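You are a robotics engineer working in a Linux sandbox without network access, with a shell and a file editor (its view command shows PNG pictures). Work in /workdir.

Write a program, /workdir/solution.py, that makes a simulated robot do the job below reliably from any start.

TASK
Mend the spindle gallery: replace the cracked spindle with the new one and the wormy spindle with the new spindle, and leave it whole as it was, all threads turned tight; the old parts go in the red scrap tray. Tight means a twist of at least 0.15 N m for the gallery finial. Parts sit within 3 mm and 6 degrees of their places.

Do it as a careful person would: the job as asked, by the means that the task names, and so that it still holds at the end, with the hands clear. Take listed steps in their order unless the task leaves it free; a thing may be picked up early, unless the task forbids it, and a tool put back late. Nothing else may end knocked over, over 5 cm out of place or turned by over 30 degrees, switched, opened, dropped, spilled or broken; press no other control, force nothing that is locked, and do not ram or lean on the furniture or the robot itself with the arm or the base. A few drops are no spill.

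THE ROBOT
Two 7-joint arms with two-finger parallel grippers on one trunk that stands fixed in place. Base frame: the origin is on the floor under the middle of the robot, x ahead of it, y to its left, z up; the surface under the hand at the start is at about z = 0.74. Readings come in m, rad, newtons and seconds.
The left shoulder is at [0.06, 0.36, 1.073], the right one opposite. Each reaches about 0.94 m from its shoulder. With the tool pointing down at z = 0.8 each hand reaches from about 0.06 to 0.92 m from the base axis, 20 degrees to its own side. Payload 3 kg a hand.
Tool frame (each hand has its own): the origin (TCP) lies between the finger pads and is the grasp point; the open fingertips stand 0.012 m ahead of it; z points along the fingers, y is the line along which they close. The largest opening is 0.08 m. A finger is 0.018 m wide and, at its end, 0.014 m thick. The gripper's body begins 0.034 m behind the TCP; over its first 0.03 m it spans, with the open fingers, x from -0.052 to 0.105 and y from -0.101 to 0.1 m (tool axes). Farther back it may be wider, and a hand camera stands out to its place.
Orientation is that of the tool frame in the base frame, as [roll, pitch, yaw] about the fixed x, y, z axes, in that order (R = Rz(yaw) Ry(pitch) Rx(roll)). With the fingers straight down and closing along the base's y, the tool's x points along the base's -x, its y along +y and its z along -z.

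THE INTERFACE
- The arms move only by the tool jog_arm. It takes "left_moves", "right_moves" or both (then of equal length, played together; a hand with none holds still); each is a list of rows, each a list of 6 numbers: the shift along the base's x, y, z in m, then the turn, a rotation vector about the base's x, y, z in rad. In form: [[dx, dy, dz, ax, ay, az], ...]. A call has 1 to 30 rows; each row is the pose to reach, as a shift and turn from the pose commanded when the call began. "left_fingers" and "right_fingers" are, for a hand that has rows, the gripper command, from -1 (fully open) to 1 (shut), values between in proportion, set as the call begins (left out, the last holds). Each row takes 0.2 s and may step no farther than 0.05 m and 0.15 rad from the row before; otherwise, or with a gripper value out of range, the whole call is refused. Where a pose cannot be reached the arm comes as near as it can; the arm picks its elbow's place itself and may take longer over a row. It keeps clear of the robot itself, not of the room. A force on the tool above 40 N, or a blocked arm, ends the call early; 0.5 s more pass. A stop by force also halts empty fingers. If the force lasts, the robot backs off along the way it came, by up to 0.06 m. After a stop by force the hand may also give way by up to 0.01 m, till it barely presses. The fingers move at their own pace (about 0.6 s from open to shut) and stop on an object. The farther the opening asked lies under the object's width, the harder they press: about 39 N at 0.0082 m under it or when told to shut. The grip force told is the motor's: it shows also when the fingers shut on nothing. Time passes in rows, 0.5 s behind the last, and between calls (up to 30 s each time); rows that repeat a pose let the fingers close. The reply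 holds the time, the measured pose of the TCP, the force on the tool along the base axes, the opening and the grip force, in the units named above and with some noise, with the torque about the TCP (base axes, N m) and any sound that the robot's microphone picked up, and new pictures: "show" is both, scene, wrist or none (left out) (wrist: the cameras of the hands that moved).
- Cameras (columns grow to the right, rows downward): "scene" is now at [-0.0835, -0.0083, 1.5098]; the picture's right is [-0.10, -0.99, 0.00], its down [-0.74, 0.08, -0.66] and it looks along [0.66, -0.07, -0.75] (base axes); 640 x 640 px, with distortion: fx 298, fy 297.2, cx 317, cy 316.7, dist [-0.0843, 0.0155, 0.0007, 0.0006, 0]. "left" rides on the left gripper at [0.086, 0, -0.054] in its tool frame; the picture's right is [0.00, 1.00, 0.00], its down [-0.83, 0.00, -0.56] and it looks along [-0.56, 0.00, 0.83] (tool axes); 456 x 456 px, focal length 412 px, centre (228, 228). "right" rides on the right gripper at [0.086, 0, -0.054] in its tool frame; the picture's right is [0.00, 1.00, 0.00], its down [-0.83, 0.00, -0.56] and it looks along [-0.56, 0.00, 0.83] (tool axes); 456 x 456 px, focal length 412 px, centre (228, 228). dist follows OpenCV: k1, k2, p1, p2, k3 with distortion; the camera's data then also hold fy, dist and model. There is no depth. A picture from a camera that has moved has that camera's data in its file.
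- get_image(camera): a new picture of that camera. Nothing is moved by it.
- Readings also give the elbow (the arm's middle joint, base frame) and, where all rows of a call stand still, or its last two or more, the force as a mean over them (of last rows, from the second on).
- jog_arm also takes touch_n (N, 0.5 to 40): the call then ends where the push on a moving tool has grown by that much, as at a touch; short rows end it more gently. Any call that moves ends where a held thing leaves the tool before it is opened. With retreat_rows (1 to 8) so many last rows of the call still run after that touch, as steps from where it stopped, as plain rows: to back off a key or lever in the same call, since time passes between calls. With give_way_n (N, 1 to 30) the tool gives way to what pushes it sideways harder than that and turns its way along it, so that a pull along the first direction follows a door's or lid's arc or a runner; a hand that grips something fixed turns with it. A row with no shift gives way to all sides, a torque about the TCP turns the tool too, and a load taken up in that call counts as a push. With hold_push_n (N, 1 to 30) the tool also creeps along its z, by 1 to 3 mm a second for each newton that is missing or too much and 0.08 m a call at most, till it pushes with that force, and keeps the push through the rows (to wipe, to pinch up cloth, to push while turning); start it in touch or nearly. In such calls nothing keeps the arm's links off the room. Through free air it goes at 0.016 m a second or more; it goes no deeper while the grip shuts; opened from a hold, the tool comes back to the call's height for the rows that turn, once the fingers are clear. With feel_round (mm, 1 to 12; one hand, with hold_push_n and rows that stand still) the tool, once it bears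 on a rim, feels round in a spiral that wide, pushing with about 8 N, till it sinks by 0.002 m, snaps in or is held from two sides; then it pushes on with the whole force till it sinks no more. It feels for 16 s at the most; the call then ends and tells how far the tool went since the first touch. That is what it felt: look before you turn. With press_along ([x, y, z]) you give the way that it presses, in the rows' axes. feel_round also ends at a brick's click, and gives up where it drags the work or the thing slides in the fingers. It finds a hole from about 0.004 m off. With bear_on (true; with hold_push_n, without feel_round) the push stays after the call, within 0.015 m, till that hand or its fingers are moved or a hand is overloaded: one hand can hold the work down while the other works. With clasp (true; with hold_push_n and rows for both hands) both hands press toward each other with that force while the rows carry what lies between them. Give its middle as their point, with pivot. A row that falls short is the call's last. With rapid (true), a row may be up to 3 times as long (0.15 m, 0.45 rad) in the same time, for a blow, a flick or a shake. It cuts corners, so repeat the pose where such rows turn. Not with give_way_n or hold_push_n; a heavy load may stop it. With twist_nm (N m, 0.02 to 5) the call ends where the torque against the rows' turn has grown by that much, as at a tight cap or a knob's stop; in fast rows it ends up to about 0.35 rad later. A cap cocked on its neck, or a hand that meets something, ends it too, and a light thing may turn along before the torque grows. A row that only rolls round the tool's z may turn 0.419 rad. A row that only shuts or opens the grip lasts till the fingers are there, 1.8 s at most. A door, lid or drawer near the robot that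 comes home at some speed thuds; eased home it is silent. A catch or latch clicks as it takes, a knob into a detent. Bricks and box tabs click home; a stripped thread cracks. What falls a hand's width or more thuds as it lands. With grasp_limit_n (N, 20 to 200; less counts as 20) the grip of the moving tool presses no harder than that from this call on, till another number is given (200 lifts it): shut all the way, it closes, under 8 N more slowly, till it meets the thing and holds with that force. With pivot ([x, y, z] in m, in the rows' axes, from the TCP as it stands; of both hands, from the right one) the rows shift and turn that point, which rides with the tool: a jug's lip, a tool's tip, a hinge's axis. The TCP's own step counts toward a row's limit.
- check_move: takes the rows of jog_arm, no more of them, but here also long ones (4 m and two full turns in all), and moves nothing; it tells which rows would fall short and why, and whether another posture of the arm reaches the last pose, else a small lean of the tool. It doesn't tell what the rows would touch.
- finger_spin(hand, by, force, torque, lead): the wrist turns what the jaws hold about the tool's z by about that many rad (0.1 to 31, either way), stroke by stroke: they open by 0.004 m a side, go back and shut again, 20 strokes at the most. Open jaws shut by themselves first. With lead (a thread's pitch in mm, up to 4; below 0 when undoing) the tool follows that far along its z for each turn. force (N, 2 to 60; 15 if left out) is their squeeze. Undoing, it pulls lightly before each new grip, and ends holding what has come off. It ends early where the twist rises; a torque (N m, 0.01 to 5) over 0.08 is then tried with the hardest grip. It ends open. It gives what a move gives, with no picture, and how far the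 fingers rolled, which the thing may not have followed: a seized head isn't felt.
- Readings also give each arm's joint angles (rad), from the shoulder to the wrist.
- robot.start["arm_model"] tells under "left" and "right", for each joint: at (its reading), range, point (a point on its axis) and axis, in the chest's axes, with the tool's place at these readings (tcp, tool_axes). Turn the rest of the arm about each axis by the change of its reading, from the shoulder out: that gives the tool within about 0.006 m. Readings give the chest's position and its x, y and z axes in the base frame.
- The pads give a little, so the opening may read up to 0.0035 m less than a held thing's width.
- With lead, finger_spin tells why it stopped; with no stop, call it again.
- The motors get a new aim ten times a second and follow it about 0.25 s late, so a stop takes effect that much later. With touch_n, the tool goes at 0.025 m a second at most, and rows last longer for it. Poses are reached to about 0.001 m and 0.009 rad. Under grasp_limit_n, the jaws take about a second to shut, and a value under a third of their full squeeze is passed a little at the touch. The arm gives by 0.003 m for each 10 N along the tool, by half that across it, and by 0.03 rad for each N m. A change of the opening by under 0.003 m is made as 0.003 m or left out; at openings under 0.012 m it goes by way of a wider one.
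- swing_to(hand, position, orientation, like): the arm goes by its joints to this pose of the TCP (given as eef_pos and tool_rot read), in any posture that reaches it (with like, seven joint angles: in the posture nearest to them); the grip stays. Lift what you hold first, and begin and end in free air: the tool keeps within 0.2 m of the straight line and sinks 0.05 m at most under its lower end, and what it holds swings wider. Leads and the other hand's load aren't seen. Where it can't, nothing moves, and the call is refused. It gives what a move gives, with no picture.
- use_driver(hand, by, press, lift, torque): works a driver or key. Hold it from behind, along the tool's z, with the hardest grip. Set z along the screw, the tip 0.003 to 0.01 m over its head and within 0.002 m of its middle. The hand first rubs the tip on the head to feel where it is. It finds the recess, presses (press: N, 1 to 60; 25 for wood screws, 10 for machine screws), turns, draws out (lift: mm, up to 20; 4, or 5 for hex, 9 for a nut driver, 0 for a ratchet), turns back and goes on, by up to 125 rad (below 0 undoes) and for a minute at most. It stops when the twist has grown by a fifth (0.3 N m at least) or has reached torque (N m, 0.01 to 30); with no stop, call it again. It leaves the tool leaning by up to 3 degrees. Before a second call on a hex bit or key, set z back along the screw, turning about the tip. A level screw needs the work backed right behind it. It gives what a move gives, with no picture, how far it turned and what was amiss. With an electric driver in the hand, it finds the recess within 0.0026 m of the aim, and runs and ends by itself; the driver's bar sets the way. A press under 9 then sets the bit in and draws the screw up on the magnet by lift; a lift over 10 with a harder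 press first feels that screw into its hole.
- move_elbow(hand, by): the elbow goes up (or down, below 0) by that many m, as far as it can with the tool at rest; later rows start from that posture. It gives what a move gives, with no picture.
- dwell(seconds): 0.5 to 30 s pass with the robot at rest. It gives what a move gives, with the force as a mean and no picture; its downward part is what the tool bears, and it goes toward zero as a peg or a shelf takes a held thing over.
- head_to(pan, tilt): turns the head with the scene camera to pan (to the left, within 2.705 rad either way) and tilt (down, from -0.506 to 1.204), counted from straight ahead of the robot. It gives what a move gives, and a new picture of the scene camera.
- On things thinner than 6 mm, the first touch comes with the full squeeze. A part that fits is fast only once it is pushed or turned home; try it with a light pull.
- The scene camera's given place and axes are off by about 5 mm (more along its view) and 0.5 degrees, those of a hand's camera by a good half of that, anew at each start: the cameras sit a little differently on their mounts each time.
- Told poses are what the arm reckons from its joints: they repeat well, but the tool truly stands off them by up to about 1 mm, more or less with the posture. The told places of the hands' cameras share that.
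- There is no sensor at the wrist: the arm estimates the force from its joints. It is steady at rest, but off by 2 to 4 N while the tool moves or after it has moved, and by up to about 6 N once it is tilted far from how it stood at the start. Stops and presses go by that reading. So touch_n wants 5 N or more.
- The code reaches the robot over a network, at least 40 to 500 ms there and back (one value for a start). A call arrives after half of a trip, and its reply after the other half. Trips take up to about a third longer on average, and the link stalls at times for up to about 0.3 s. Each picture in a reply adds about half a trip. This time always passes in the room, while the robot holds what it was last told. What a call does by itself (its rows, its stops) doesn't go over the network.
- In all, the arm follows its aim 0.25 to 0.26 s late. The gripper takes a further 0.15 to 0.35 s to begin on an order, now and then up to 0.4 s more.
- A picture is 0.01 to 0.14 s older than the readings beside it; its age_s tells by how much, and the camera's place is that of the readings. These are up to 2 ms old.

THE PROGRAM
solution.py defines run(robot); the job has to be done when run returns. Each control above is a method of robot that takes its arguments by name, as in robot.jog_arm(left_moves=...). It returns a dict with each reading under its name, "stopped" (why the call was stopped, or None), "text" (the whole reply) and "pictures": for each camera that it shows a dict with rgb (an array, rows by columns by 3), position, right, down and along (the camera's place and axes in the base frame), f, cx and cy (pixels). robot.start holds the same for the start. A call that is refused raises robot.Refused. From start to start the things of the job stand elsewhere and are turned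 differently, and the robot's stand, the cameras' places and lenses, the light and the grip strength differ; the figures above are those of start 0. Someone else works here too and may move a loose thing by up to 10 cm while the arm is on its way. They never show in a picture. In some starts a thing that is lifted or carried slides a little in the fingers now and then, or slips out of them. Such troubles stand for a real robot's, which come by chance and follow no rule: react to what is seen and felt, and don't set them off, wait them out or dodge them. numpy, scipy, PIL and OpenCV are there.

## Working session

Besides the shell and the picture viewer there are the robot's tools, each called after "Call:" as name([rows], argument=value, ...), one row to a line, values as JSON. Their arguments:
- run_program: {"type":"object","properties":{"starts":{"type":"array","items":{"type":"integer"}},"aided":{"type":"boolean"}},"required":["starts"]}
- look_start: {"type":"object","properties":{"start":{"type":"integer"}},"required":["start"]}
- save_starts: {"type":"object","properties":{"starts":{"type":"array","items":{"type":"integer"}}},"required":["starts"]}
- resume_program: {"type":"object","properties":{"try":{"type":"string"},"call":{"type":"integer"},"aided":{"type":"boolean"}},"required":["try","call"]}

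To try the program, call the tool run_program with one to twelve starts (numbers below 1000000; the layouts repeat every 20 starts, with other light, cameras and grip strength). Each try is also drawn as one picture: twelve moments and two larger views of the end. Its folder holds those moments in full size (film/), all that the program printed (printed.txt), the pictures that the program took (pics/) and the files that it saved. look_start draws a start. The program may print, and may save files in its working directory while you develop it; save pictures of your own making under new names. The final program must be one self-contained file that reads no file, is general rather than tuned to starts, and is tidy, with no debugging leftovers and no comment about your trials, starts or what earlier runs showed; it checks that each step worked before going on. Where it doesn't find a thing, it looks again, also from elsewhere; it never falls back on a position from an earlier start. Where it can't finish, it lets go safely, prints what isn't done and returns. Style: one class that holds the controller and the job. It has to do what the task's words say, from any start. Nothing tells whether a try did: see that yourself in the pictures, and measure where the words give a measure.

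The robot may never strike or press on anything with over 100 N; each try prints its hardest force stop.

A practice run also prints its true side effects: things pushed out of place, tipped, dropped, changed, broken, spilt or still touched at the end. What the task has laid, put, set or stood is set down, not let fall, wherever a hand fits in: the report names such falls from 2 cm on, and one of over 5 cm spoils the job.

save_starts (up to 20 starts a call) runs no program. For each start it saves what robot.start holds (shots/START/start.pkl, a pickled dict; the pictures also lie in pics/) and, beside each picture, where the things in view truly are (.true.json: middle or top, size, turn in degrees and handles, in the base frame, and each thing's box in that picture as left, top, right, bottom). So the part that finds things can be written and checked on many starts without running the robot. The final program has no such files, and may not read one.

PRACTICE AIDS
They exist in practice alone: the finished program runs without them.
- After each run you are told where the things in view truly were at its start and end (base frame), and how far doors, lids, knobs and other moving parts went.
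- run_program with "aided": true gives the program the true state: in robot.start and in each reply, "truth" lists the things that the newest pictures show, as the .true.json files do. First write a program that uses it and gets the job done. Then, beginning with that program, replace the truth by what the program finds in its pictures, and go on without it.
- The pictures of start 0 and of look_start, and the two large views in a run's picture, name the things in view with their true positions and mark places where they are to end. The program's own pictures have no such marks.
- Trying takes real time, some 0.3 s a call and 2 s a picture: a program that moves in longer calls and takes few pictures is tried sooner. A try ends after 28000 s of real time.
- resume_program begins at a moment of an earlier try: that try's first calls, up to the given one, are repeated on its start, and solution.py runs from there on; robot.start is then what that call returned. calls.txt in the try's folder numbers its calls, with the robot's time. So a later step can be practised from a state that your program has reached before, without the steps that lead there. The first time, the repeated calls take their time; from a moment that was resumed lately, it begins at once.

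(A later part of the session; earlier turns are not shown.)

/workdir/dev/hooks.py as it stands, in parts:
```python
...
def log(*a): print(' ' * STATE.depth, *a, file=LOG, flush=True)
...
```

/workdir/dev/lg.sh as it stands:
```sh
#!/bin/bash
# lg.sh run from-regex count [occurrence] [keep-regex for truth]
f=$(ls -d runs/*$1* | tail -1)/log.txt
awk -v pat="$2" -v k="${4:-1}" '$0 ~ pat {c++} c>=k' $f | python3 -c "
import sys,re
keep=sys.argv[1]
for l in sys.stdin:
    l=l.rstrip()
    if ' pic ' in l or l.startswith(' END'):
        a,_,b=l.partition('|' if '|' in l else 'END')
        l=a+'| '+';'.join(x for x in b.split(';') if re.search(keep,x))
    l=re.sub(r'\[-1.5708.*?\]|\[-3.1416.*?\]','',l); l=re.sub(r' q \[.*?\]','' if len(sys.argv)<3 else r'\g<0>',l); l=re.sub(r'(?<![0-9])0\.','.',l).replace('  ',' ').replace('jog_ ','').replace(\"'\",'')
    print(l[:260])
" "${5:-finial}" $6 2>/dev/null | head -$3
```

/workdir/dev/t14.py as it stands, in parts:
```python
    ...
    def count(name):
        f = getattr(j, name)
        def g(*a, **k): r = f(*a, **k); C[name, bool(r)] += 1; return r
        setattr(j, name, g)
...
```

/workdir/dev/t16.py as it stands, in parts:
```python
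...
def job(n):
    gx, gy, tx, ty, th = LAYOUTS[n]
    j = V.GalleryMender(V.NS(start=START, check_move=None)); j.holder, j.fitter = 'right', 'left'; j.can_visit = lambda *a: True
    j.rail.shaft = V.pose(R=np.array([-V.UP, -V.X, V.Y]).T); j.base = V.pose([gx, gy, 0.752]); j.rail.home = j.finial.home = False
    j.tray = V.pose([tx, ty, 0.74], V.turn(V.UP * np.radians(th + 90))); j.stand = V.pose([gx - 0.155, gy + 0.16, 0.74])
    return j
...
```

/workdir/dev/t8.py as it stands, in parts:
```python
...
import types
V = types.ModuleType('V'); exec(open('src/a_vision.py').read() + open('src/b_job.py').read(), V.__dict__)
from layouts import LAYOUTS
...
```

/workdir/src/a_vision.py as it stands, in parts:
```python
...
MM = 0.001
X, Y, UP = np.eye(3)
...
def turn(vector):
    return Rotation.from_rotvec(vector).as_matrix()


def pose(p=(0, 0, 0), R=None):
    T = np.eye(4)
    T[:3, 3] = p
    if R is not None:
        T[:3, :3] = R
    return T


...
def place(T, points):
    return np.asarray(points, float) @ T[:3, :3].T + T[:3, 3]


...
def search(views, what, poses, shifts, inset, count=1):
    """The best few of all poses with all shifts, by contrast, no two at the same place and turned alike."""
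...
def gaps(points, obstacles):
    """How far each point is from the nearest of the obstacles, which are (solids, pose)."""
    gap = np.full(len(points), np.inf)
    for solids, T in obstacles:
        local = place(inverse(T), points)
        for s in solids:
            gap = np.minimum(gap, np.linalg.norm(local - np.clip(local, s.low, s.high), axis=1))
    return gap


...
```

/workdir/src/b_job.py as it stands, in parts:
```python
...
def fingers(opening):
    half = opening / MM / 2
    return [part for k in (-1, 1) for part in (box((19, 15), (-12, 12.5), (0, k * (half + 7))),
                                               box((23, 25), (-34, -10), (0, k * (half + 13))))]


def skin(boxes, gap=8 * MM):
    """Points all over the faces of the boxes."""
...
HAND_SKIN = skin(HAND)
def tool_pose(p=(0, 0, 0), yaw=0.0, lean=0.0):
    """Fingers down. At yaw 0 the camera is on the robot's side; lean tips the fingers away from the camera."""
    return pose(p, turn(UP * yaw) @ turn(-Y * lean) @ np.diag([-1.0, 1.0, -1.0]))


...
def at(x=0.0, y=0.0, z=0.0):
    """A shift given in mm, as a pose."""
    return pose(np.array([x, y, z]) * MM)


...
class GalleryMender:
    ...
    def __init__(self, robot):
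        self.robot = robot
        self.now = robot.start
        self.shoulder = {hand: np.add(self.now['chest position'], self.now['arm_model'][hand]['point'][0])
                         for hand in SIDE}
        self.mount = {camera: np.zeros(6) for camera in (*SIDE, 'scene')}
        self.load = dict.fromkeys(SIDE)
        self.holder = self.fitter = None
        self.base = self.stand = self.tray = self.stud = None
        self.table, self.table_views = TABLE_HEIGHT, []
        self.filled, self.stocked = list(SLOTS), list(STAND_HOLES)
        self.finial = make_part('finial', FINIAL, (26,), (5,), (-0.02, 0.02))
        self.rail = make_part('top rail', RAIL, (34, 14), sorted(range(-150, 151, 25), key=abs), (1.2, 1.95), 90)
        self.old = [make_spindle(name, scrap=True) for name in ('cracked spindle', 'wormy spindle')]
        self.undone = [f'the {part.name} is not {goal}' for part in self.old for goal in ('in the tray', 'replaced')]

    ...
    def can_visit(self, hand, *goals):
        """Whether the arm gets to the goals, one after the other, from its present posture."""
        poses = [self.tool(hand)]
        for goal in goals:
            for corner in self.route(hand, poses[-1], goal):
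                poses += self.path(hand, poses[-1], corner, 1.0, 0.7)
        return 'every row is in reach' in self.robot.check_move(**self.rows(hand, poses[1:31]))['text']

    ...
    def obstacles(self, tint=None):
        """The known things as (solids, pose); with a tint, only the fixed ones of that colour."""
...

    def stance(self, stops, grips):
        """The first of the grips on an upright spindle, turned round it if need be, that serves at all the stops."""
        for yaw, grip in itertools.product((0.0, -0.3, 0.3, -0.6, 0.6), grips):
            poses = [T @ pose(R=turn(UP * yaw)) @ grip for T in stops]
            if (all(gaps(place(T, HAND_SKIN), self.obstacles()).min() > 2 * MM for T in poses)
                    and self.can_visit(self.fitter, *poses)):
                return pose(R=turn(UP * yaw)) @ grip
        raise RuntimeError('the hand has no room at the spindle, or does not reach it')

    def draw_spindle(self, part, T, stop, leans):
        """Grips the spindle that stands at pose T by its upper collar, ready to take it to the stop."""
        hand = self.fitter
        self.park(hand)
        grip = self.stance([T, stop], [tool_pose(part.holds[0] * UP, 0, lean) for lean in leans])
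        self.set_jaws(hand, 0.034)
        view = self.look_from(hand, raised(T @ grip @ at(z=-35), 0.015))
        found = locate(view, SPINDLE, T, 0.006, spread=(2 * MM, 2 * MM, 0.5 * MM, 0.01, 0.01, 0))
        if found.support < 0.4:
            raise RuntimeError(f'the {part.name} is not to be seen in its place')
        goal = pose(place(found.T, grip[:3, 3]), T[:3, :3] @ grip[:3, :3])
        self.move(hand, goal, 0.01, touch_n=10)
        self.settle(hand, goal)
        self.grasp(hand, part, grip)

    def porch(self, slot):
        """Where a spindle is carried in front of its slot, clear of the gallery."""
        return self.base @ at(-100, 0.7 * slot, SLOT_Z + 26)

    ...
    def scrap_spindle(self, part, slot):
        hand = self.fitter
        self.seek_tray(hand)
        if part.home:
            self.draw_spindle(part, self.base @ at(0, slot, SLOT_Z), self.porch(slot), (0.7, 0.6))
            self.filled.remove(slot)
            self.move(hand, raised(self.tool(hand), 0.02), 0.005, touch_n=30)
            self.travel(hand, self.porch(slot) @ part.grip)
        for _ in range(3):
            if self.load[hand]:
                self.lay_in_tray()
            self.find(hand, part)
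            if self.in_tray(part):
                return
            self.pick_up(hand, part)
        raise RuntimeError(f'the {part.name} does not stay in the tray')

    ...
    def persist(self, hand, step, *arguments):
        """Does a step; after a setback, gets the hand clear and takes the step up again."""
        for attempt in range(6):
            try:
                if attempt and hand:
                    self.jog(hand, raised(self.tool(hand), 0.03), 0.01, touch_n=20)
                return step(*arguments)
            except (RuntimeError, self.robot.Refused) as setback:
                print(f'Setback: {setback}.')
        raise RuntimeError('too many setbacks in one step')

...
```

View /workdir/runs/021_start39/film.png

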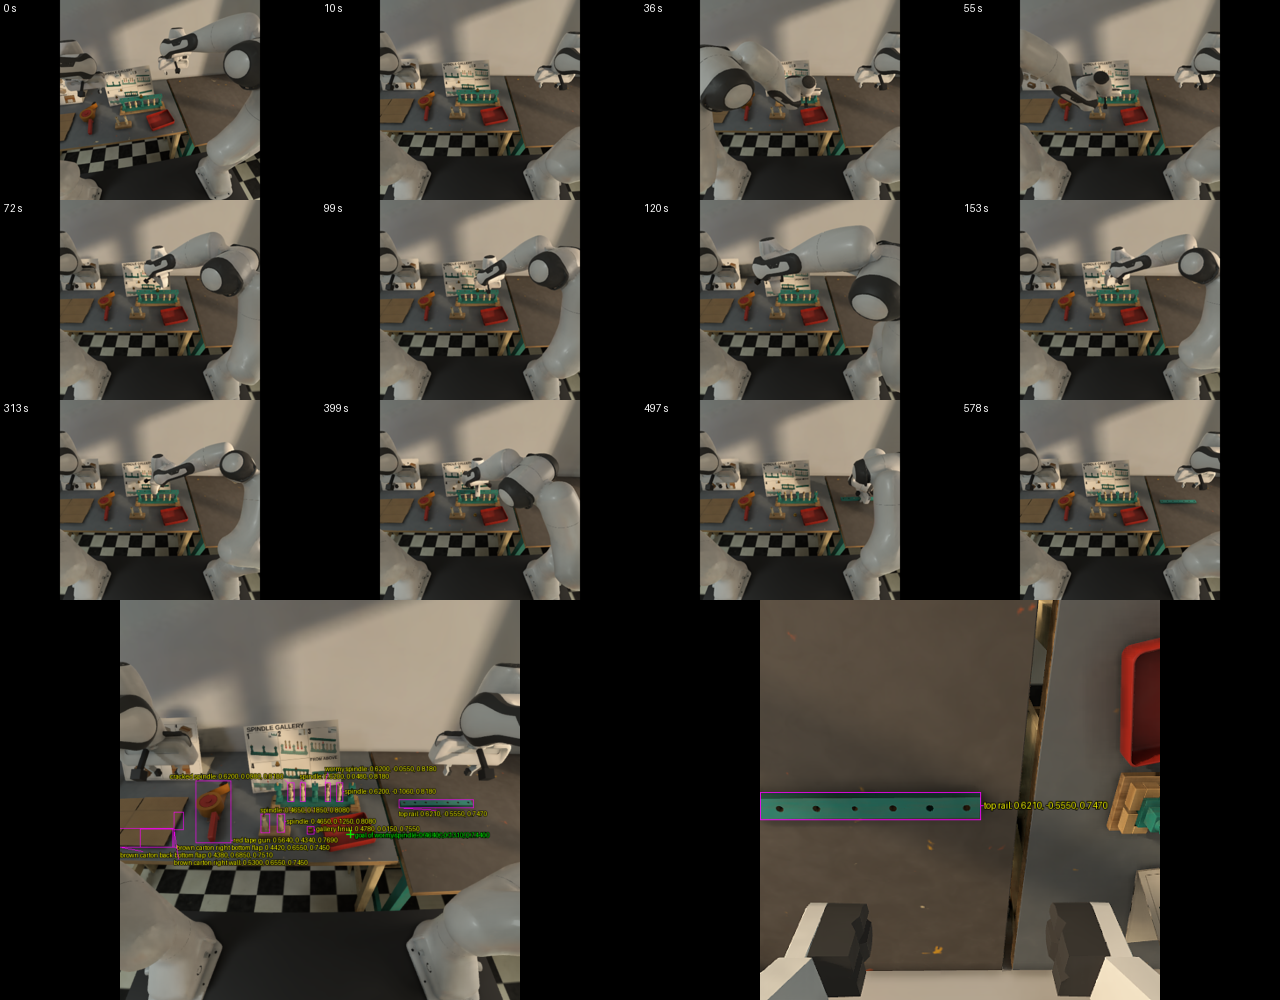

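```bash
cd /workdir && python3 - <<'EOF'
def rep(a, b, n=1):
    global s
    assert s.count(a) == n, (a, s.count(a))
    s = s.replace(a, b)
def between(a, b, new):
    global s
    i, k = s.index(a), s.index(b)
    assert s.count(a) == 1 and i < k
    s = s[:i] + new + s[k:]
s = open('src/a_vision.py').read()
rep('''            gap = np.minimum(gap, np.linalg.norm(local - np.clip(local, s.low, s.high), axis=1))
''', '''            x, y, z = (local - np.clip(local, s.low, s.high)).T
            if s.kind == 'lathe':
                x, y = np.maximum(np.hypot(*(local[:, :2] - s.at).T) - s.r.max(), 0), 0
            gap = np.minimum(gap, np.sqrt(x * x + y * y + z * z))
''')
open('src/a_vision.py', 'w').write(s)
s = open('src/b_job.py').read()
between("    def stance(self", "    def draw_spindle(self", '''    def stance(self, stops, grips):
        """One of the grips on an upright spindle, turned round it if need be, that serves at all the stops.

        The first that serves is taken, but a later one if the step keeps failing.
        """
        serving, tips = [], skin(fingers(0.02), 3 * MM)
        for yaw, grip in itertools.product((0.0, 0.12, -0.12, 0.3, -0.3, 0.6, -0.6), grips):
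            grip = pose(R=turn(UP * yaw)) @ grip
            if (all(gaps(place(T @ grip, HAND_SKIN), self.obstacles()).min() > 2 * MM
                    and gaps(place(T @ grip, tips), self.obstacles('teal')).min() > 0 for T in stops)
                    and self.can_visit(self.fitter, *(T @ grip for T in stops))):
                serving.append(grip)
                if len(serving) >= self.setbacks:
                    break
        if not serving:
            raise RuntimeError('the hand has no room at the spindle, or does not reach it')
        return serving[-1]

''')
rep("self.porch(slot), (0.7, 0.6))", "self.porch(slot), (0.7, 0.55))")
rep('''        for attempt in range(6):
            try:
                if attempt and hand:
''', '''        for attempt in range(6):
            self.setbacks = attempt
            try:
                if attempt and hand:
''')
rep("        self.holder = self.fitter = None\n", "        self.holder = self.fitter = None\n        self.setbacks = 0\n")
open('src/b_job.py', 'w').write(s)
EOF
cat > dev/t18.py <<'EOF'
exec(open('dev/t16.py').read().split("def one")[0])
j = job(19)
for stocked, slot in (([-30, 30], 102), ([30], 102), ([30], -52)):
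    j.stocked = stocked
    print('stocked', stocked, 'slot', slot)
    for lean in (0.2, 0.4, 0.55, 0.7, 0.9, 1.05):
        row = []
        for yaw in (-0.6, -0.3, -0.12, 0, 0.12, 0.3, 0.6):
            g = j.base @ V.at(0, slot, 22) @ V.pose(R=V.turn(V.UP * yaw)) @ V.tool_pose([0, 0, 0.083], 0, lean)
            row.append('%4.0f/%3.1f' % (1e3 * V.gaps(V.place(g, V.HAND_SKIN), j.obstacles()).min(), 1e3 * V.gaps(V.place(g, V.skin(V.fingers(0.02), 0.003)), j.obstacles('teal')).min()))
        print('  lean %.2f' % lean, *row)
EOF
python3 dev/t18.py
```

```text
stocked [-30, 30] slot 102
  lean 0.20   12/2.8   13/2.7   11/2.8    9/3.5    7/5.0    4/6.5   14/7.9
  lean 0.40    6/0.0   11/0.0   14/0.5   10/2.3    6/4.1    1/6.7    8/9.6
  lean 0.55    4/0.0    9/0.0   10/0.3   12/2.0    5/3.9    0/6.9    3/9.0
  lean 0.70    1/0.0    5/0.0    6/0.2    8/2.0    6/3.5    1/7.0    0/8.6
  lean 0.90    0/0.0    7/0.0   10/0.3   12/2.0    7/3.5    0/7.5    0/8.4
  lean 1.05    0/0.0    6/0.0   13/0.3   12/2.0    8/3.3    0/8.0    0/8.5
stocked [30] slot 102
  lean 0.20   12/2.8   13/2.7   11/2.8    9/3.5    7/5.0    4/6.5   14/7.9
  lean 0.40    6/0.0   11/0.0   14/0.5   10/2.3    6/4.1    1/6.7    8/9.6
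  lean 0.55    4/0.0    9/0.0   14/0.3   12/2.0    5/3.9    0/6.9    3/9.0
  lean 0.70    1/0.0    9/0.0   15/0.2   13/2.0    6/3.5    1/7.0    0/8.6
  lean 0.90    0/0.0    7/0.0   15/0.3   16/2.0    7/3.5    0/7.5    0/8.4
  lean 1.05    0/0.0    6/0.0   15/0.3   12/2.0    8/3.3    0/8.0    0/8.5
stocked [30] slot -52
  lean 0.20    4/3.8    6/3.2    8/3.8    9/4.9   11/6.4   12/7.6   14/8.8
  lean 0.40    2/2.0    4/1.3    8/2.5   10/4.1   12/5.8    6/8.1    8/11.1
  lean 0.55    1/0.9    3/0.7    8/2.3   12/4.0   11/5.6    2/8.3    3/11.0
  lean 0.70    1/0.0    0/0.1    7/2.2   13/4.0   11/5.4    0/8.5    0/10.6
  lean 0.90    0/0.0    0/0.0    7/2.2   16/4.0   11/5.4    0/9.1    0/10.4
  lean 1.05    0/0.0    0/0.0    7/2.3    8/4.0    8/5.3    0/9.5    0/10.5
```

```bash
cd /workdir && python3 - <<'EOF'
import re
for run in ('021_start37', '021_start51'):
    last = None; step = ''
    for l in open('runs/%s/log.txt' % run):
        m = re.match(r' {1,3}> (\w+)', l)
        if m: step = m[1]
        if ' pic ' in l:
            sp = sorted((round(eval(a)[1], 2), int(y)) for a, y in re.findall(r'(?:\| |; )sp (\[.*?\]) y(-?\d+)', l) if eval(a)[2] > 0.815 and abs(eval(a)[0] - 0.67) < 0.01)
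            if len(sp) >= 2 and [y for _, y in sp] != last: print(run[-2:], l.split()[0], step, sp); last = [y for _, y in sp]
EOF
```

```text
37 #6 park [(-0.06, -90), (0.1, -90)]
37 #199 insert_spindle [(-0.06, -90), (0.1, -90), (0.15, -91)]
37 #266 insert_spindle [(-0.06, -90), (-0.01, -90), (0.1, -90), (0.15, -91)]
37 #336 hold [(-0.06, -83), (-0.01, -82), (0.1, -76), (0.15, -85)]
37 #349 centre_on_finial [(-0.06, -82), (-0.01, -82), (0.1, -76), (0.15, -85)]
37 #361 rate_spindles [(-0.06, -83), (-0.01, -82), (0.1, -76), (0.15, -85)]
51 #6 park [(-0.16, -90), (-0.0, -90)]
51 #248 insert_spindle [(-0.16, -90), (-0.0, -90), (0.05, -90)]
51 #315 insert_spindle [(-0.16, -90), (-0.11, -90), (-0.0, -90), (0.05, -90)]
51 #379 hold [(-0.16, -98), (-0.11, -97), (-0.0, -96), (0.05, -95)]
51 #386 hold [(-0.16, -98), (-0.11, -96), (-0.0, -95), (0.05, -94)]
```

```bash
cd /workdir && for r in 51 65 33; do echo == $r; grep -n "XX\|< find\|< plan\|!!.*left the\|> lay_aside" runs/021_start$r/log.txt | cut -c1-170; done; echo; for r in runs/021_*; do echo $r $(grep -c "finger_spin\|s fing" $r/log.txt) $(grep "turn_finial_hard" $r/log.txt | tr '\n' ' '); done
```

```text
== 51
215:  > lay_aside right
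246:    #137 430.2s jog_ r n7 {'touch_n': 15} -> [0.6706, -0.0556, 0.9024] [-3.14, 0.002, -1.579] F [-0.3, 0.0, -1.1] Tz -0.12 o 0.0 22.3 q [0.9, 0.7, -0.5, 1.7, 0.4, 0.9
248:  XX remove_rail the top rail slipped out of the right hand
315:    < find <[ 0.6715 -0.0558  0.8696] h0.0 t0.0>
320:    < plan <[ 0.6715 -0.0558  0.8696] h-90.0 t180.0> cost 0.02 lean 1.57 open 0.045 [0. 0. 0.]
337:    #165 498.3s jog_ r n22  -> [0.671, -0.5351, 0.8897] [3.134, 0.002, -1.567] F [0.5, 1.0, 0.0] Tz 0.09 o 0.0 21.8 q [0.3, 0.6, -0.7, 1.9, 0.5, 0.9, -2.2] !! heard: 
339:  XX remove_rail the top rail slipped out of the right hand
406:    < find <[ 0.6474 -0.5012  0.748 ] h1.6 t179.2>
411:    < plan <[ 0.6474 -0.5012  0.754 ] h-88.4 t180.0> cost 0.17 lean 1.57 open 0.045 [0.    0.    0.006]
514:   < find <[ 0.5164 -0.1493  0.756 ] h66.6 t91.1>
692:   < find <[ 0.501  -0.129   0.7558] h62.1 t91.1>
900:     < plan <[ 0.5313 -0.0343  0.7537] h-105.0 t180.0> cost 0.18 lean -0.00 open 0.037 [0.    0.    0.014]
== 65
217:  > lay_aside right
250:    #140 430.5s jog_ r n22  -> [0.7687, -0.2019, 0.911] [-3.141, 0.002, -1.573] F [1.7, 0.7, -1.3] Tz -0.04 o 0.0076 0.1 q [0.6, 0.8, -0.5, 1.4, 0.4, 1.1, -1.6] !! st
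252:  XX remove_rail the top rail slipped out of the right hand
319:    < find <[ 0.7686 -0.1351  0.8863] h0.7 t2.7>
324:    < plan <[ 0.7686 -0.1351  0.8863] h-89.3 t180.0> cost 0.02 lean 1.53 open 0.045 [0. 0. 0.]
432:   < find <[ 0.6585 -0.1148  0.7557] h49.3 t91.2>
619:   < find <[ 0.6724 -0.1654  0.7561] h36.6 t91.3>
836:     < plan <[ 0.63   -0.0161  0.7538] h-105.0 t180.0> cost 0.18 lean -0.00 open 0.037 [0.    0.    0.014]
== 33
227:  > lay_aside right
351:   < find <[ 0.438  -0.0882  0.756 ] h114.1 t91.2>
531:   < find <[ 0.4872 -0.1204  0.7567] h-64.9 t91.1>
657:     #294 667.1s jog_ r n22  -> [0.6115, -0.4758, 0.8926] [-3.14, 0.0, -1.576] F [0.4, -2.8, -1.1] Tz -0.03 o 0.0 24.7 q [0.5, 0.4, -0.7, 2.2, 0.4, 0.7, -2.0] !! hear
659:   XX lower_rail the top rail slipped out of the right hand
727:     < find <[ 0.6141 -0.5106  0.7458] h177.4 t178.5>
732:     < plan <[ 0.6141 -0.5106  0.7548] h-92.6 t180.0> cost 0.23 lean 1.57 open 0.045 [ 0.    -0.     0.009]
834:     < plan <[0.4791 0.0343 0.7556] h-90.0 t180.0> cost 0.24 lean -0.00 open 0.037 [0.    0.    0.017]

runs/021_start33 6 > turn_finial_hard right < turn_finial_hard True
runs/021_start37 6 > turn_finial_hard right < turn_finial_hard True
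runs/021_start39 3
runs/021_start41 6 > turn_finial_hard right < turn_finial_hard True
runs/021_start47 6 > turn_finial_hard right < turn_finial_hard True
runs/021_start51 7 > turn_finial_hard right < turn_finial_hard False > turn_finial_hard right < turn_finial_hard True
runs/021_start53 6 > turn_finial_hard right < turn_finial_hard True
runs/021_start58 7 > turn_finial_hard right < turn_finial_hard False > turn_finial_hard right < turn_finial_hard True
runs/021_start59 6 > turn_finial_hard right < turn_finial_hard True
runs/021_start62 7 > turn_finial_hard right < turn_finial_hard True
runs/021_start65 8 > turn_finial_hard right < turn_finial_hard False > turn_finial_hard right < turn_finial_hard False > turn_finial_hard right < turn_finial_hard True
runs/021_start66 6 > turn_finial_hard right < turn_finial_hard True
```

```bash
cd /workdir && dev/lg.sh 021_start37 "> lower_rail" 75 1 "rail|^ sp" | grep -v "fit teal" | cut -c1-250
```

```text
 > lower_rail
  > hold right top rail
   #288 648.5s r n5 -> [.6697, -.5058, .889] [3.14, -.002, -1.571] F [-.5, -2.2, -1.7] Tz .09 o .0338 36.8
   #289 653.5s r n22 -> [.6266, .0208, .9188] [3.14, -.002, -1.571] F [-.6, -1.3, -1.1] Tz .1 o .0338 36.6
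   #290 654.2s r n1 -> [.6237, .0438, .9191] [-3.141, .0, -1.564] F [-.3, -1.1, -2.5] Tz .16 o .0338 37.0
   #291 pic right | sp [.67, -.007, .818] y-90 t0; sp [.67, .096, .818] y-90 t0; sp [.67, .146, .818] y-91 t0; sp [.67, -.058, .818] y-90 t0; top rail [.623, .046, .915] y-89 t0
  > measure_load right ns
  < load <[.6242 .0453 .9156] h.5 t.0> tcp in part [-.0005 -.0015 .0035] lean .000
   #292 656.0s r n2 -> [.6681, .0444, .9208] [-3.138, .002, -1.569] F [.0, -1.0, -1.2] Tz .01 o .0338 37.1
   #293 pic right | sp [.67, -.007, .818] y-90 t0; sp [.67, .096, .818] y-90 t0; sp [.67, .146, .818] y-91 t0; sp [.67, -.058, .818] y-90 t0; top rail [.668, .046, .917] y-90 t0
  > measure_load right ns
  < load <[.6689 .0447 .917 ] h.1 t.2> tcp in part [-.0008 -.0003 .0038] lean .000
  > measure_base [2]
  < measure_base <[.6705 .0443 .752 ] h-.3 t.0>
   #294 659.6s r n2 -> [.6706, .0435, .8962] [3.137, .001, -1.578] F [-.8, .4, .7] Tz .2 o .0338 37.0
   #295 660.4s r n1 -> [.6696, .0449, .8974] [3.137, .001, -1.578] F [-1.9, .0, .2] Tz .05 o .0338 37.0
   #296 661.2s r n1 -> [.6698, .0437, .897] [3.137, .001, -1.578] F [-1.8, .2, -.3] Tz .04 o .0338 37.0
   #297 662.0s r n1 -> [.6697, .0438, .897] [3.137, .001, -1.578] F [-1.8, .2, -.3] Tz .04 o .0338 37.4
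   #298 665.0s r n10 {touch_n: 8} -> [.6699, .0444, .8735] [-3.142, .004, -1.578] F [-1.0, 1.1, -.3] Tz .1 o .0338 36.5 !! stopped in row 10 (right hand): the force on the tool changed by as much as was asked; the commanded pose now lies on the rows 
  > release right
   #299 666.0s r n1 {right_fingers: -.17500000000000004} -> [.6687, .0442, .8735] [-3.142, .004, -1.578] F [-.5, .6, -.3] Tz .07 o .0468 .0
   #300 667.0s r n2 -> [.6696, .044, .9236] [-3.142, .004, -1.578] F [-.1, .5, -1.5] Tz .06 o .0468 .1
 > measure_stud
  > look_over_middle
   #301 668.3s r n1 {right_fingers: -.25} -> [.6697, .0439, .9237] [-3.142, .004, -1.578] F [-.1, .4, -1.2] Tz .05 o .05 .1
   #302 673.1s r n21 -> [.6703, .0441, .9309] [-3.142, -.006, 2.157] F [-1.3, -.6, -1.7] Tz -.05 o .05 .0
   #303 pic right | sp [.67, -.007, .818] y-90 t0; sp [.67, .097, .818] y-90 t0; sp [.67, .146, .818] y-91 t0; sp [.67, -.057, .818] y-90 t0; top rail [.669, .046, .869] y-90 t0
   #304 676.5s r n13 -> [.6701, .045, .9313] [3.14, .002, -2.557] F [.2, .1, 1.0] Tz .0 o .05 .0
   #305 pic right | sp [.67, -.007, .818] y-90 t0; sp [.67, .097, .818] y-90 t0; sp [.67, .146, .818] y-91 t0; sp [.67, -.057, .818] y-90 t0; top rail [.669, .046, .869] y-90 t0
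   #306 679.8s r n13 -> [.6703, .0435, .9303] [3.14, .004, -.986] F [-1.3, -.7, .7] Tz .08 o .05 .1
   #307 pic right | sp [.67, -.007, .818] y-90 t0; sp [.67, .097, .818] y-90 t0; sp [.67, .146, .818] y-91 t0; sp [.67, -.057, .818] y-90 t0; top rail [.669, .046, .869] y-90 t0
   #308 683.1s r n13 -> [.6705, .0443, .931] [3.141, .0, .588] F [-1.5, -.1, .1] Tz .11 o .05 .1
   #309 pic right | sp [.67, -.007, .818] y-90 t0; sp [.67, .097, .818] y-90 t0; sp [.67, .146, .818] y-91 t0; sp [.67, -.057, .818] y-90 t0; top rail [.669, .046, .869] y-90 t0
  < look_over_middle [4]
  > measure_base [4]
  < measure_base <[.6702 .0445 .7525] h-.1 t.1>
   fit gold <[.6706 .0439 .7526] h-.1 t.1> s.74 c.00
 > refit_finial
```

```bash
cd /workdir && dev/lg.sh 021_start65 "> start_finial" 120 1 "finial" | grep -v "fit gold\|fit teal" | awk '/finger|fing r/{f=1} f' | cut -c1-330 | head -60
```

```text
    #356 812.1s r n1 {right_fingers: .07499999999999984} -> [.4197, -.4103, 1.0998] [3.141, -.005, 3.138] F [1.9, .0, -2.1] Tz -.05 o .037 .1
    #357 815.5s r n13 -> [.63, -.0162, .9223] [3.14, -.002, -1.829] F [.3, .3, -1.0] Tz -.02 o .037 .1
    #358 816.9s r n3 -> [.6306, -.0157, .8042] [-3.136, .0, -1.831] F [1.4, .8, -1.1] Tz .0 o .037 .0
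    #359 pic right | finial [.63, -.015, .755] y60 t0
   > come_down right <[ .6298 -.0163 .7538] h-105.0 t180.0>
    #360 819.7s r n5 {touch_n: 7} -> [.6294, -.0165, .7616] [3.14, -.002, -1.831] F [1.2, .4, -1.3] Tz .17 o .037 .0
    #361 821.2s r n4 {touch_n: 6} -> [.6303, -.0168, .7538] [3.138, .005, -1.836] F [1.1, .5, -.7] Tz .09 o .037 .1
   < come_down False
    #362 822.1s r n1 -> [.6298, -.0164, .7537] [-3.134, -.001, -1.838] F [.9, .2, -1.2] Tz .02 o .037 .0
    #363 823.1s r n1 -> [.6296, -.0161, .7539] [3.138, .004, -1.827] F [.8, .3, -1.1] Tz .02 o .037 .0
    #364 824.0s r n1 -> [.6297, -.0161, .7542] [3.14, -.005, -1.827] F [.6, .5, -1.2] Tz .01 o .037 .0
    #365 824.9s r n1 -> [.6296, -.016, .7529] [3.14, -.005, -1.836] F [.7, .1, -.8] Tz .05 o .037 .1
    #366 825.9s r n1 -> [.6298, -.0169, .754] [-3.136, .007, -1.836] F [.6, .2, -1.2] Tz -.02 o .037 .1
   > grasp right finial <[-.0006 -.0001 .0142] h179.8 t179.5>
    #367 827.2s r n1 {right_fingers: 1.0, grasp_limit_n: 200} -> [.6302, -.0169, .754] [-3.136, .005, -1.836] F [1.2, .4, -1.2] Tz .0 o .0248 25.9
    #368 829.4s r n7 {touch_n: 20} -> [.6296, -.0162, .7838] [-3.136, .005, -1.836] F [1.9, .1, -2.9] Tz -.1 o .0248 26.2
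   #369 830.8s r n3 -> [.6297, -.0172, .8442] [-3.136, .005, -1.836] F [1.4, -.5, -3.2] Tz -.12 o .0248 26.1
   #370 833.9s r n11 -> [.7682, -.0564, .9211] [-3.141, .007, -3.14] F [.9, .3, -1.1] Tz .16 o .0248 26.2
   #371 834.9s r n1 -> [.7684, -.0561, .9036] [-3.135, .007, 3.135] F [1.1, -.2, -2.4] Tz .17 o .0248 26.2
   #372 835.9s r n1 -> [.7681, -.057, .9046] [-3.135, .007, 3.135] F [.7, .3, -2.3] Tz .15 o .0248 26.4
   #373 836.8s r n1 -> [.7684, -.0558, .9042] [-3.133, .007, 3.135] F [.9, -.1, -2.2] Tz .17 o .0248 26.2
   #374 837.7s r n1 -> [.767, -.0571, .9039] [-3.133, .007, 3.136] F [.9, .0, -1.7] Tz .12 o .0248 26.6
   #375 838.6s r n1 -> [.7682, -.0572, .9035] [-3.135, .007, 3.134] F [1.0, .2, -2.0] Tz .11 o .0248 26.0
   #376 840.9s r n10 {touch_n: 5} -> [.7683, -.0558, .896] [-3.135, .007, 3.134] F [1.5, .8, .4] Tz .05 o .0248 26.1 !! stopped in row 7 (right hand): the force on the tool changed by as much as was asked; the commanded pose now lies on the rows line, as far a
   #377 pic right | finial [.77, -.056, .897] y-16 t0
  #378 904.1s fing r n0 {by: 31, force: 15, torque: .3, lead: 1.0} -> [.7694, -.0557, .8925] [-3.136, .016, 1.546] F [1.9, .0, -2.3] Tz .11 o .0387 .0 !! fingers rolled: 17.279 strokes: 7
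 > centre_on_finial
   #379 pic right | finial [.77, -.056, .894] y72 t0
   #380 905.5s r n1 -> [.7685, -.0565, .8926] [3.138, -.002, 1.546] F [1.4, -.2, -2.8] Tz .13 o .0387 .0
 < centre_on_finial .0041
  #381 967.4s fing r n0 {by: 31, force: 15, torque: .3, lead: 1.0} -> [.7697, -.0557, .8901] [-3.14, .007, 1.717] F [1.1, 1.4, -.8] Tz .06 o .0387 .0 !! fingers rolled: 15.533 strokes: 6
 > centre_on_finial
   #382 pic right | finial [.77, -.056, .892] y-98 t0
   #383 968.8s r n1 -> [.7684, -.0563, .8895] [-3.14, .001, 1.717] F [.9, 2.5, -1.0] Tz .11 o .0387 .1
   #384 969.8s r n1 -> [.7685, -.0573, .8908] [3.141, -.001, 1.717] F [.7, 1.9, -1.0] Tz .11 o .0387 .0
   #385 970.7s r n1 -> [.7684, -.056, .8898] [-3.14, -.001, 1.717] F [.7, 1.3, -1.0] Tz .08 o .0387 .0
   #386 971.6s r n1 -> [.7686, -.0569, .8909] [3.141, -.001, 1.717] F [.9, 1.3, -1.2] Tz .07 o .0387 .0
 < centre_on_finial .0018
  #387 1018.0s fing r n0 {by: 31, force: 15, torque: .3, lead: 1.0} -> [.7698, -.0558, .8903] [3.142, -.005, 2.859] F [1.3, .5, -2.2] Tz .04 o .039 .0 !! fingers rolled: 4.974 strokes: 5 stopped: the twist at the wrist rose to the torque asked for
 > centre_on_finial
   #388 pic right | finial [.77, -.056, .891] y-28 t0
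   #389 1019.4s r n1 -> [.769, -.0567, .8905] [3.142, -.005, 2.859] F [.9, .7, -2.5] Tz -.04 o .039 .1
   #390 1020.3s r n1 -> [.7689, -.0567, .8892] [3.142, -.005, 2.859] F [.7, .9, -2.2] Tz -.01 o .039 .1
   #391 1021.3s r n1 -> [.7681, -.0567, .8908] [3.142, -.003, 2.859] F [1.0, .7, -1.8] Tz -.06 o .039 .0
   #392 1022.2s r n1 -> [.7679, -.0569, .889] [3.142, -.005, 2.859] F [1.0, .9, -1.4] Tz -.03 o .039 .1
   #393 1023.1s r n1 -> [.7688, -.057, .8896] [3.142, -.005, 2.859] F [1.1, .4, -1.2] Tz -.02 o .039 .1
 < centre_on_finial .0014
 > turn_finial_hard right
   #394 1025.3s r n7 -> [.769, -.0565, .8899] [-3.141, .004, -2.548] F [1.2, 1.6, -1.6] Tz .1 o .039 .1
   #395 1026.4s r n2 -> [.7691, -.0568, .8896] [-3.141, .004, -2.754] F [.6, .7, -2.1] Tz .0 o .039 .1
   #396 1027.8s r n1 {right_fingers: 1.0, grasp_limit_n: 32} -> [.7689, -.0558, .8897] [3.142, .004, -2.752] F [.9, 3.3, -2.1] Tz -.04 o .0253 26.0
   #397 1033.7s r n14 {twist_nm: .25} -> [.7681, -.0557, .8905] [3.138, -.004, 3.135] F [1.2, 5.0, -1.0] Tz .22 o .0248 26.0
   #398 1035.2s r n4 -> [.7678, -.0525, .8921] [3.137, -.002, 2.69] F [-.3, 13.2, 2.0] Tz .2 o .0248 26.0
   #399 1037.7s r n1 {right_fingers: .0} -> [.7671, -.0513, .8906] [-3.141, -.005, 2.69] F [1.5, 1.4, -.8] Tz .06 o .0405 .0
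 < turn_finial_hard False
  #400 1051.1s fing r n0 {by: 31, force: 15, torque: .3, lead: 1.0} -> [.7674, -.0527, .891] [-3.14, -.002, 2.307] F [1.7, .5, -1.3] Tz .01 o .0396 .1 !! fingers rolled: .367 strokes: 2 stopped: the twist at the wrist rose to the torque asked for
 > centre_on_finial
   #401 pic right | finial [.77, -.055, .891] y-28 t0
   #402 1052.6s r n1 -> [.7686, -.0564, .8902] [-3.141, -.002, 2.307] F [1.9, .9, -2.0] Tz .01 o .0396 .1
 < centre_on_finial .0007
```

```bash
cd /workdir && ls runs/021_start65; python3 - <<'EOF'
import re, glob
for f in sorted(glob.glob('runs/0[12]*/log.txt')):
    L = open(f).read().split('\n'); out = []
    for i, l in enumerate(L):
        if "'twist_nm'" in l and "'grasp_limit_n': 32" in L[i - 1]:
            tz = [float(re.search(r'Tz (\S+)', L[k])[1]) for k in (i - 1, i, i + 1, i + 2)]
            out.append('%s g%s %s' % (tz, re.search(r' o \S+ (\S+)', l)[1], 'STOP' if '!!' in l else 'slip'))
    yaws = [int(y) for l in L[-60:] for a, y in re.findall(r'(?:\| |; )sp (\[.*?\]) y(-?\d+)', l)]
    if out: print(f[5:16], ' | '.join(out), 'yaw', min(yaws, default=0), max(yaws, default=0))
EOF
```

```text
calls.txt
film
film.png
log.txt
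pics
printed.txt
solution.py
017_start43 [0.29, 0.18, 0.11, 0.17] g29.0 slip | [0.23, 0.2, 0.31, 0.26] g29.6 slip yaw -92 -89
017_start46 [-0.04, -0.07, 0.21, -0.05] g34.7 STOP yaw -90 -90
017_start49 [-0.08, -0.15, 0.14, -0.04] g25.1 STOP yaw -100 -90
017_start50 [0.11, -0.11, 0.02, -0.1] g29.3 STOP yaw -108 -78
017_start54 [-0.05, -0.2, 0.17, -0.14] g26.2 STOP yaw -94 -90
017_start55 [-0.03, -0.06, 0.07, -0.04] g27.6 slip | [0.12, 0.05, 0.07, 0.31] g26.9 slip | [-0.13, -0.22, 0.13, 0.15] g26.8 STOP yaw -90 -90
017_start56 [-0.03, -0.07, 0.06, -0.04] g32.7 slip | [-0.15, 0.23, -0.11, -0.17] g33.4 STOP yaw -106 -73
017_start57 [0.19, 0.1, 0.02, 0.11] g34.6 STOP yaw -91 -90
019_start63 [-0.05, -0.19, 0.05, -0.13] g28.2 STOP yaw -90 -83
019_start69 [-0.26, -0.16, 0.22, 0.12] g28.5 STOP yaw -107 -93
020_start69 [-0.06, -0.06, 0.09, -0.07] g22.7 STOP yaw -90 -90
020_start70 [0.05, -0.16, 0.25, 0.12] g34.8 STOP yaw -91 48
021_start33 [0.0, -0.15, 0.3, -0.07] g32.1 STOP yaw -91 -89
021_start37 [0.05, 0.06, 0.07, 0.02] g26.0 STOP yaw -85 -76
021_start41 [-0.04, 0.18, -0.02, -0.05] g35.5 STOP yaw -90 -90
021_start47 [0.17, 0.06, 0.16, 0.08] g29.5 STOP yaw -91 -90
021_start51 [0.22, -0.12, 0.04, -0.26] g28.8 slip | [-0.38, -0.18, -0.07, -0.14] g28.7 STOP yaw -98 -94
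021_start53 [-0.03, -0.13, 0.27, 0.0] g27.3 STOP yaw -94 -89
021_start58 [0.06, 0.27, 0.37, -0.03] g32.5 slip | [0.06, -0.06, 0.05, 0.07] g33.1 STOP yaw -91 -90
021_start59 [0.07, -0.04, 0.1, 0.1] g32.9 STOP yaw -101 -90
021_start62 [0.09, -0.01, 0.26, 0.09] g33.7 STOP yaw -91 -90
021_start65 [-0.04, 0.22, 0.2, 0.06] g26.0 slip | [-0.12, 0.2, 0.27, 0.06] g26.4 slip | [0.03, -0.13, 0.17, -0.03] g25.7 STOP yaw -91 -87
021_start66 [-0.03, -0.28, 0.17, 0.06] g26.7 STOP yaw -91 -82
```

```bash
cd /workdir && ls dev runs | tr '\n' ' '; echo; grep -l "twist" dev/*.py | tr '\n' ' '; echo; for f in runs/*/printed.txt; do grep -il "twist\|torque" $f; done | head -20
```

```text
dev: b_job_v17.py b_job_v18.py b_job_v19_half.py b_job_v20.py base.py build.sh data.py dbg.py fk.py geo.py hooks.py layouts.py lg.sh mont.py pf.py st.py t1.py t10.py t11.py t12.py t13.py t14.py t15.py t16.py t17.py t18.py t2.py t3.py t4.py t5.py t6.py t7.py t8.py t9.py vis.py x_drops.py x_force.py x_jam.py x_reach.py x_tight.py  runs: 002_start0 003_start0 004_start0 005_start0 006_start0 007_start0 008_start0 009_start0 011_start22 011_start24 011_start25 011_start28 011_start29 011_start32 011_start34 011_start35 011_start36 011_start38 012_start40 012_start44 012_start45 013_start44 014_start0 015_start41 015_start42 015_start44 015_start45 015_start48 015_start52 016_start42 016_start44 017_start41 017_start43 017_start46 017_start47 017_start49 017_start50 017_start51 017_start53 017_start54 017_start55 017_start56 017_start57 018_start60 018_start61 018_start62 018_start63 018_start64 018_start65 018_start66 018_start67 018_start68 018_start69 018_start70 018_start71 019_start60 019_start61 019_start63 019_start64 019_start67 019_start68 019_start69 019_start70 020_start60 020_start61 020_start63 020_start64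 020_start67 020_start68 020_start69 020_start70 021_start33 021_start37 021_start39 021_start41 021_start47 021_start51 021_start53 021_start58 021_start59 021_start62 021_start65 021_start66 
dev/b_job_v17.py dev/b_job_v18.py dev/b_job_v19_half.py dev/b_job_v20.py dev/x_tight.py 
runs/002_start0/printed.txt
```

```bash
cd /workdir && cat dev/x_tight.py; ls runs/016_start42 runs/013_start44; for r in 013_start44 016_start42 016_start44; do echo == $r; cat runs/$r/printed.txt | cut -c1-250 | head -40; done
```

```text
def run(robot):
    job = GalleryMender(_Robot(robot)); h = job.holder = 'right'
    t = {o['name']: o for o in robot.start['truth'] if 'centre' in o}
    c = np.array(t['gallery finial']['centre']) * [1, 1, 0] + [0, 0, 0.876]
    job.base = pose(c - [0, 0, 0.124])
    job.park('left'); job.park(h)
    def yaw():
        return [o['yaw'] for o in job.robot.get_image(camera=h)['truth'] if 'finial' in o['name'] and 'centre' in o]
    def tz(): return job.now[h + '_torque'][2]
    def roll(angle, n, **k):
        y0 = tool_yaw(job.tool(h))
        s = job.call('jog_arm', **{h + '_moves': [[0.0, 0, 0, 0, 0, angle * (i + 1) / n] for i in range(n)]}, **k)
        return '%.3f Tz %.2f %s %s' % (wrap(tool_yaw(job.tool(h)) - y0), tz(), (s or '')[:14], job.now.get('sound', ''))
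    job.set_jaws(h, 0.04)
    job.travel(h, tool_pose(c + 0.05 * UP, 0.3)); job.settle(h, tool_pose(c + 0.014 * UP, 0.3))
    print('free', roll(-0.3, 8, twist_nm=0.3), '|', roll(0.3, 8, twist_nm=0.3))
    job.set_jaws(h, 0); print('grip', job.now[h + '_gripper_force'], yaw())
    print('undo', [(roll(0.04, 1), yaw()) for _ in range(4)], roll(1.0, 10), yaw())
    job.set_jaws(h, 0.04); roll(0.2, 3); roll(-0.2, 3); job.set_jaws(h, 0)
    print('loose test', roll(-0.6, 15, twist_nm=0.3), yaw())
    print('to seat', roll(-1.2, 30, twist_nm=0.3), yaw())
    print('again', roll(-1.2, 30, twist_nm=0.3), yaw())
    print('steps', [(roll(-0.04, 1), yaw()) for _ in range(5)])
    print('slip', roll(-0.5, 12), yaw(), roll(0.5, 12, twist_nm=0.3), yaw())
runs/013_start44:
calls.txt
film
film.png
pics
printed.txt
solution.py

runs/016_start42:
calls.txt
film
film.png
log.txt
pics
printed.txt
solution.py
== 013_start44
[{'name': 'gallery finial', 'centre': [0.62, 0.046, 0.897], 'size': [0.026, 0.026, 0.03], 'yaw': -143.0, 'tilt': 0, 'foot_top_z': [0.882, 0.912]}]
start [('top rail', [0.62, 0.046, 0.869], -90.0, 0), ('gallery f', [0.62, 0.046, 0.897], -143.0, 0), ('gallery b', [0.62, 0.046, 0.817], -90.0, 0)]
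    [0.619, 0.0453, 0.8999] 1.239 F [1.2, 0.2, 1.1] T [0.01, -0.05, 0.08] 0.0391 None
    [0.6198, 0.0451, 0.901] -1.567 F [0.5, 0.1, 0.7] T [-0.05, -0.08, -0.02] 0.0391 None
back [('top rail', [0.62, 0.046, 0.869], -90.0, 0), ('gallery f', [0.62, 0.046, 0.897], -143.0, 0), ('gallery b', [0.62, 0.046, 0.817], -90.0, 0)]
    [0.6198, 0.0454, 0.9007] -1.557 F [1.5, 0.2, 0.9] T [-0.09, -0.03, 0.0] 0.0248 None
shut [('top rail', [0.62, 0.046, 0.869], -90.0, 0), ('gallery f', [0.619, 0.046, 0.897], -143.0, 0), ('gallery b', [0.62, 0.046, 0.817], -90.0, 0)]
    [0.6195, 0.0449, 0.9007] -1.173 F [2.6, 0.0, 1.9] T [0.3, -0.09, -0.2] 0.0243 None
turn [('top rail', [0.62, 0.046, 0.869], -90.0, 0), ('gallery f', [0.619, 0.046, 0.897], -143.0, 0), ('gallery b', [0.619, 0.046, 0.817], -90.0, 0)]
    [0.6191, 0.0457, 0.9007] -0.76 F [3.1, 0.2, 0.9] T [0.15, -0.21, 0.2] 0.0247 None
turn [('top rail', [0.62, 0.046, 0.869], -90.0, 0), ('gallery f', [0.619, 0.046, 0.897], -143.0, 0), ('gallery b', [0.62, 0.046, 0.817], -90.0, 0)]
    [0.6193, 0.0458, 0.9006] -0.372 F [2.0, -0.3, 0.5] T [0.07, -0.02, -0.07] 0.0247 None
turn [('top rail', [0.62, 0.046, 0.869], -90.0, 0), ('gallery f', [0.62, 0.046, 0.897], -143.0, 0), ('gallery b', [0.62, 0.046, 0.817], -90.0, 0)]
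    [0.6193, 0.0455, 0.9044] -0.363 F [1.0, -0.2, -0.8] T [0.05, 0.11, -0.04] 0.0247 None
pull [('top rail', [0.62, 0.045, 0.869], -90.0, 0), ('gallery f', [0.62, 0.045, 0.901], -142.0, 0), ('gallery b', [0.62, 0.045, 0.817], -90.0, 0)]
    [0.6194, 0.0452, 0.904] 0.037 F [0.0, -0.7, -0.9] T [0.16, 0.07, 0.16] 0.0247 None
turn [('top rail', [0.62, 0.045, 0.869], -90.0, 0), ('gallery f', [0.62, 0.046, 0.899], -114.0, 2), ('gallery b', [0.62, 0.045, 0.817], -90.0, 0)]
    [0.6193, 0.045, 0.9041] 0.44 F [1.5, 0.3, 0.2] T [-0.07, 0.01, 0.05] 0.0247 None
turn [('top rail', [0.62, 0.045, 0.869], -90.0, 0), ('gallery f', [0.62, 0.045, 0.899], -91.0, 2), ('gallery b', [0.62, 0.045, 0.817], -90.0, 0)]
    [0.6192, 0.045, 0.904] 0.841 F [0.7, -0.1, 1.3] T [-0.09, 0.17, 0.03] 0.0247 None
turn [('top rail', [0.62, 0.045, 0.869], -90.0, 0), ('gallery f', [0.619, 0.046, 0.899], -68.0, 2), ('gallery b', [0.62, 0.046, 0.817], -90.0, 0)]
    [0.619, 0.0451, 0.9079] 0.841 F [0.7, -0.5, 0.7] T [0.07, 0.21, -0.04] 0.0247 None
pull [('top rail', [0.62, 0.045, 0.869], -90.0, 0), ('gallery f', [0.619, 0.046, 0.903], -68.0, 2), ('gallery b', [0.62, 0.046, 0.817], -90.0, 0)]
== 016_start42
free -0.300 Tz -0.08   | 0.294 Tz -0.08  
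grip 26.1 [-90.0]
undo [('0.043 Tz -0.18  ', [-88.0]), ('0.036 Tz -0.10  ', [-86.0]), ('0.040 Tz -0.18  ', [-83.0]), ('0.046 Tz -0.10  ', [-81.0])] 0.998 Tz 0.01   [-24.0]
loose test -0.598 Tz -0.24   [-58.0]
to seat -0.487 Tz 0.07 stopped in row  [-86.0]
again -1.197 Tz 0.16   [-103.0]
steps [('-0.042 Tz 0.16  ', [-103.0]), ('-0.031 Tz 0.18  ', [-103.0]), ('-0.046 Tz 0.16  ', [-103.0]), ('-0.036 Tz 0.17  ', [-103.0]), ('-0.046 Tz 0.05  ', [-104.0])]
slip -0.498 Tz 0.16   [-104.0] 0.041 Tz -0.04 stopped in row  [-103.0]
== 016_start44
free -0.301 Tz 0.04   | 0.306 Tz 0.05  
grip 43.3 [-90.0]
undo [('0.033 Tz -0.02  ', [-88.0]), ('0.046 Tz 0.04  ', [-86.0]), ('0.036 Tz 0.20  ', [-84.0]), ('0.039 Tz 0.20  ', [-81.0])] 1.003 Tz 0.08   [-24.0]
loose test -0.595 Tz -0.11   [-58.0]
to seat -0.445 Tz 0.13 stopped in row  [-84.0]
again -0.373 Tz 0.09 stopped in row  [-103.0]
steps [('-0.024 Tz 0.39  ', [-103.0]), ('-0.037 Tz 0.51  ', [-104.0]), ('-0.038 Tz 0.46  ', [-104.0]), ('-0.040 Tz 0.51  ', [-105.0]), ('-0.044 Tz 0.49  ', [-105.0])]
slip -0.496 Tz 0.64   [-105.0] 0.072 Tz 0.18 stopped in row  [-105.0]
```

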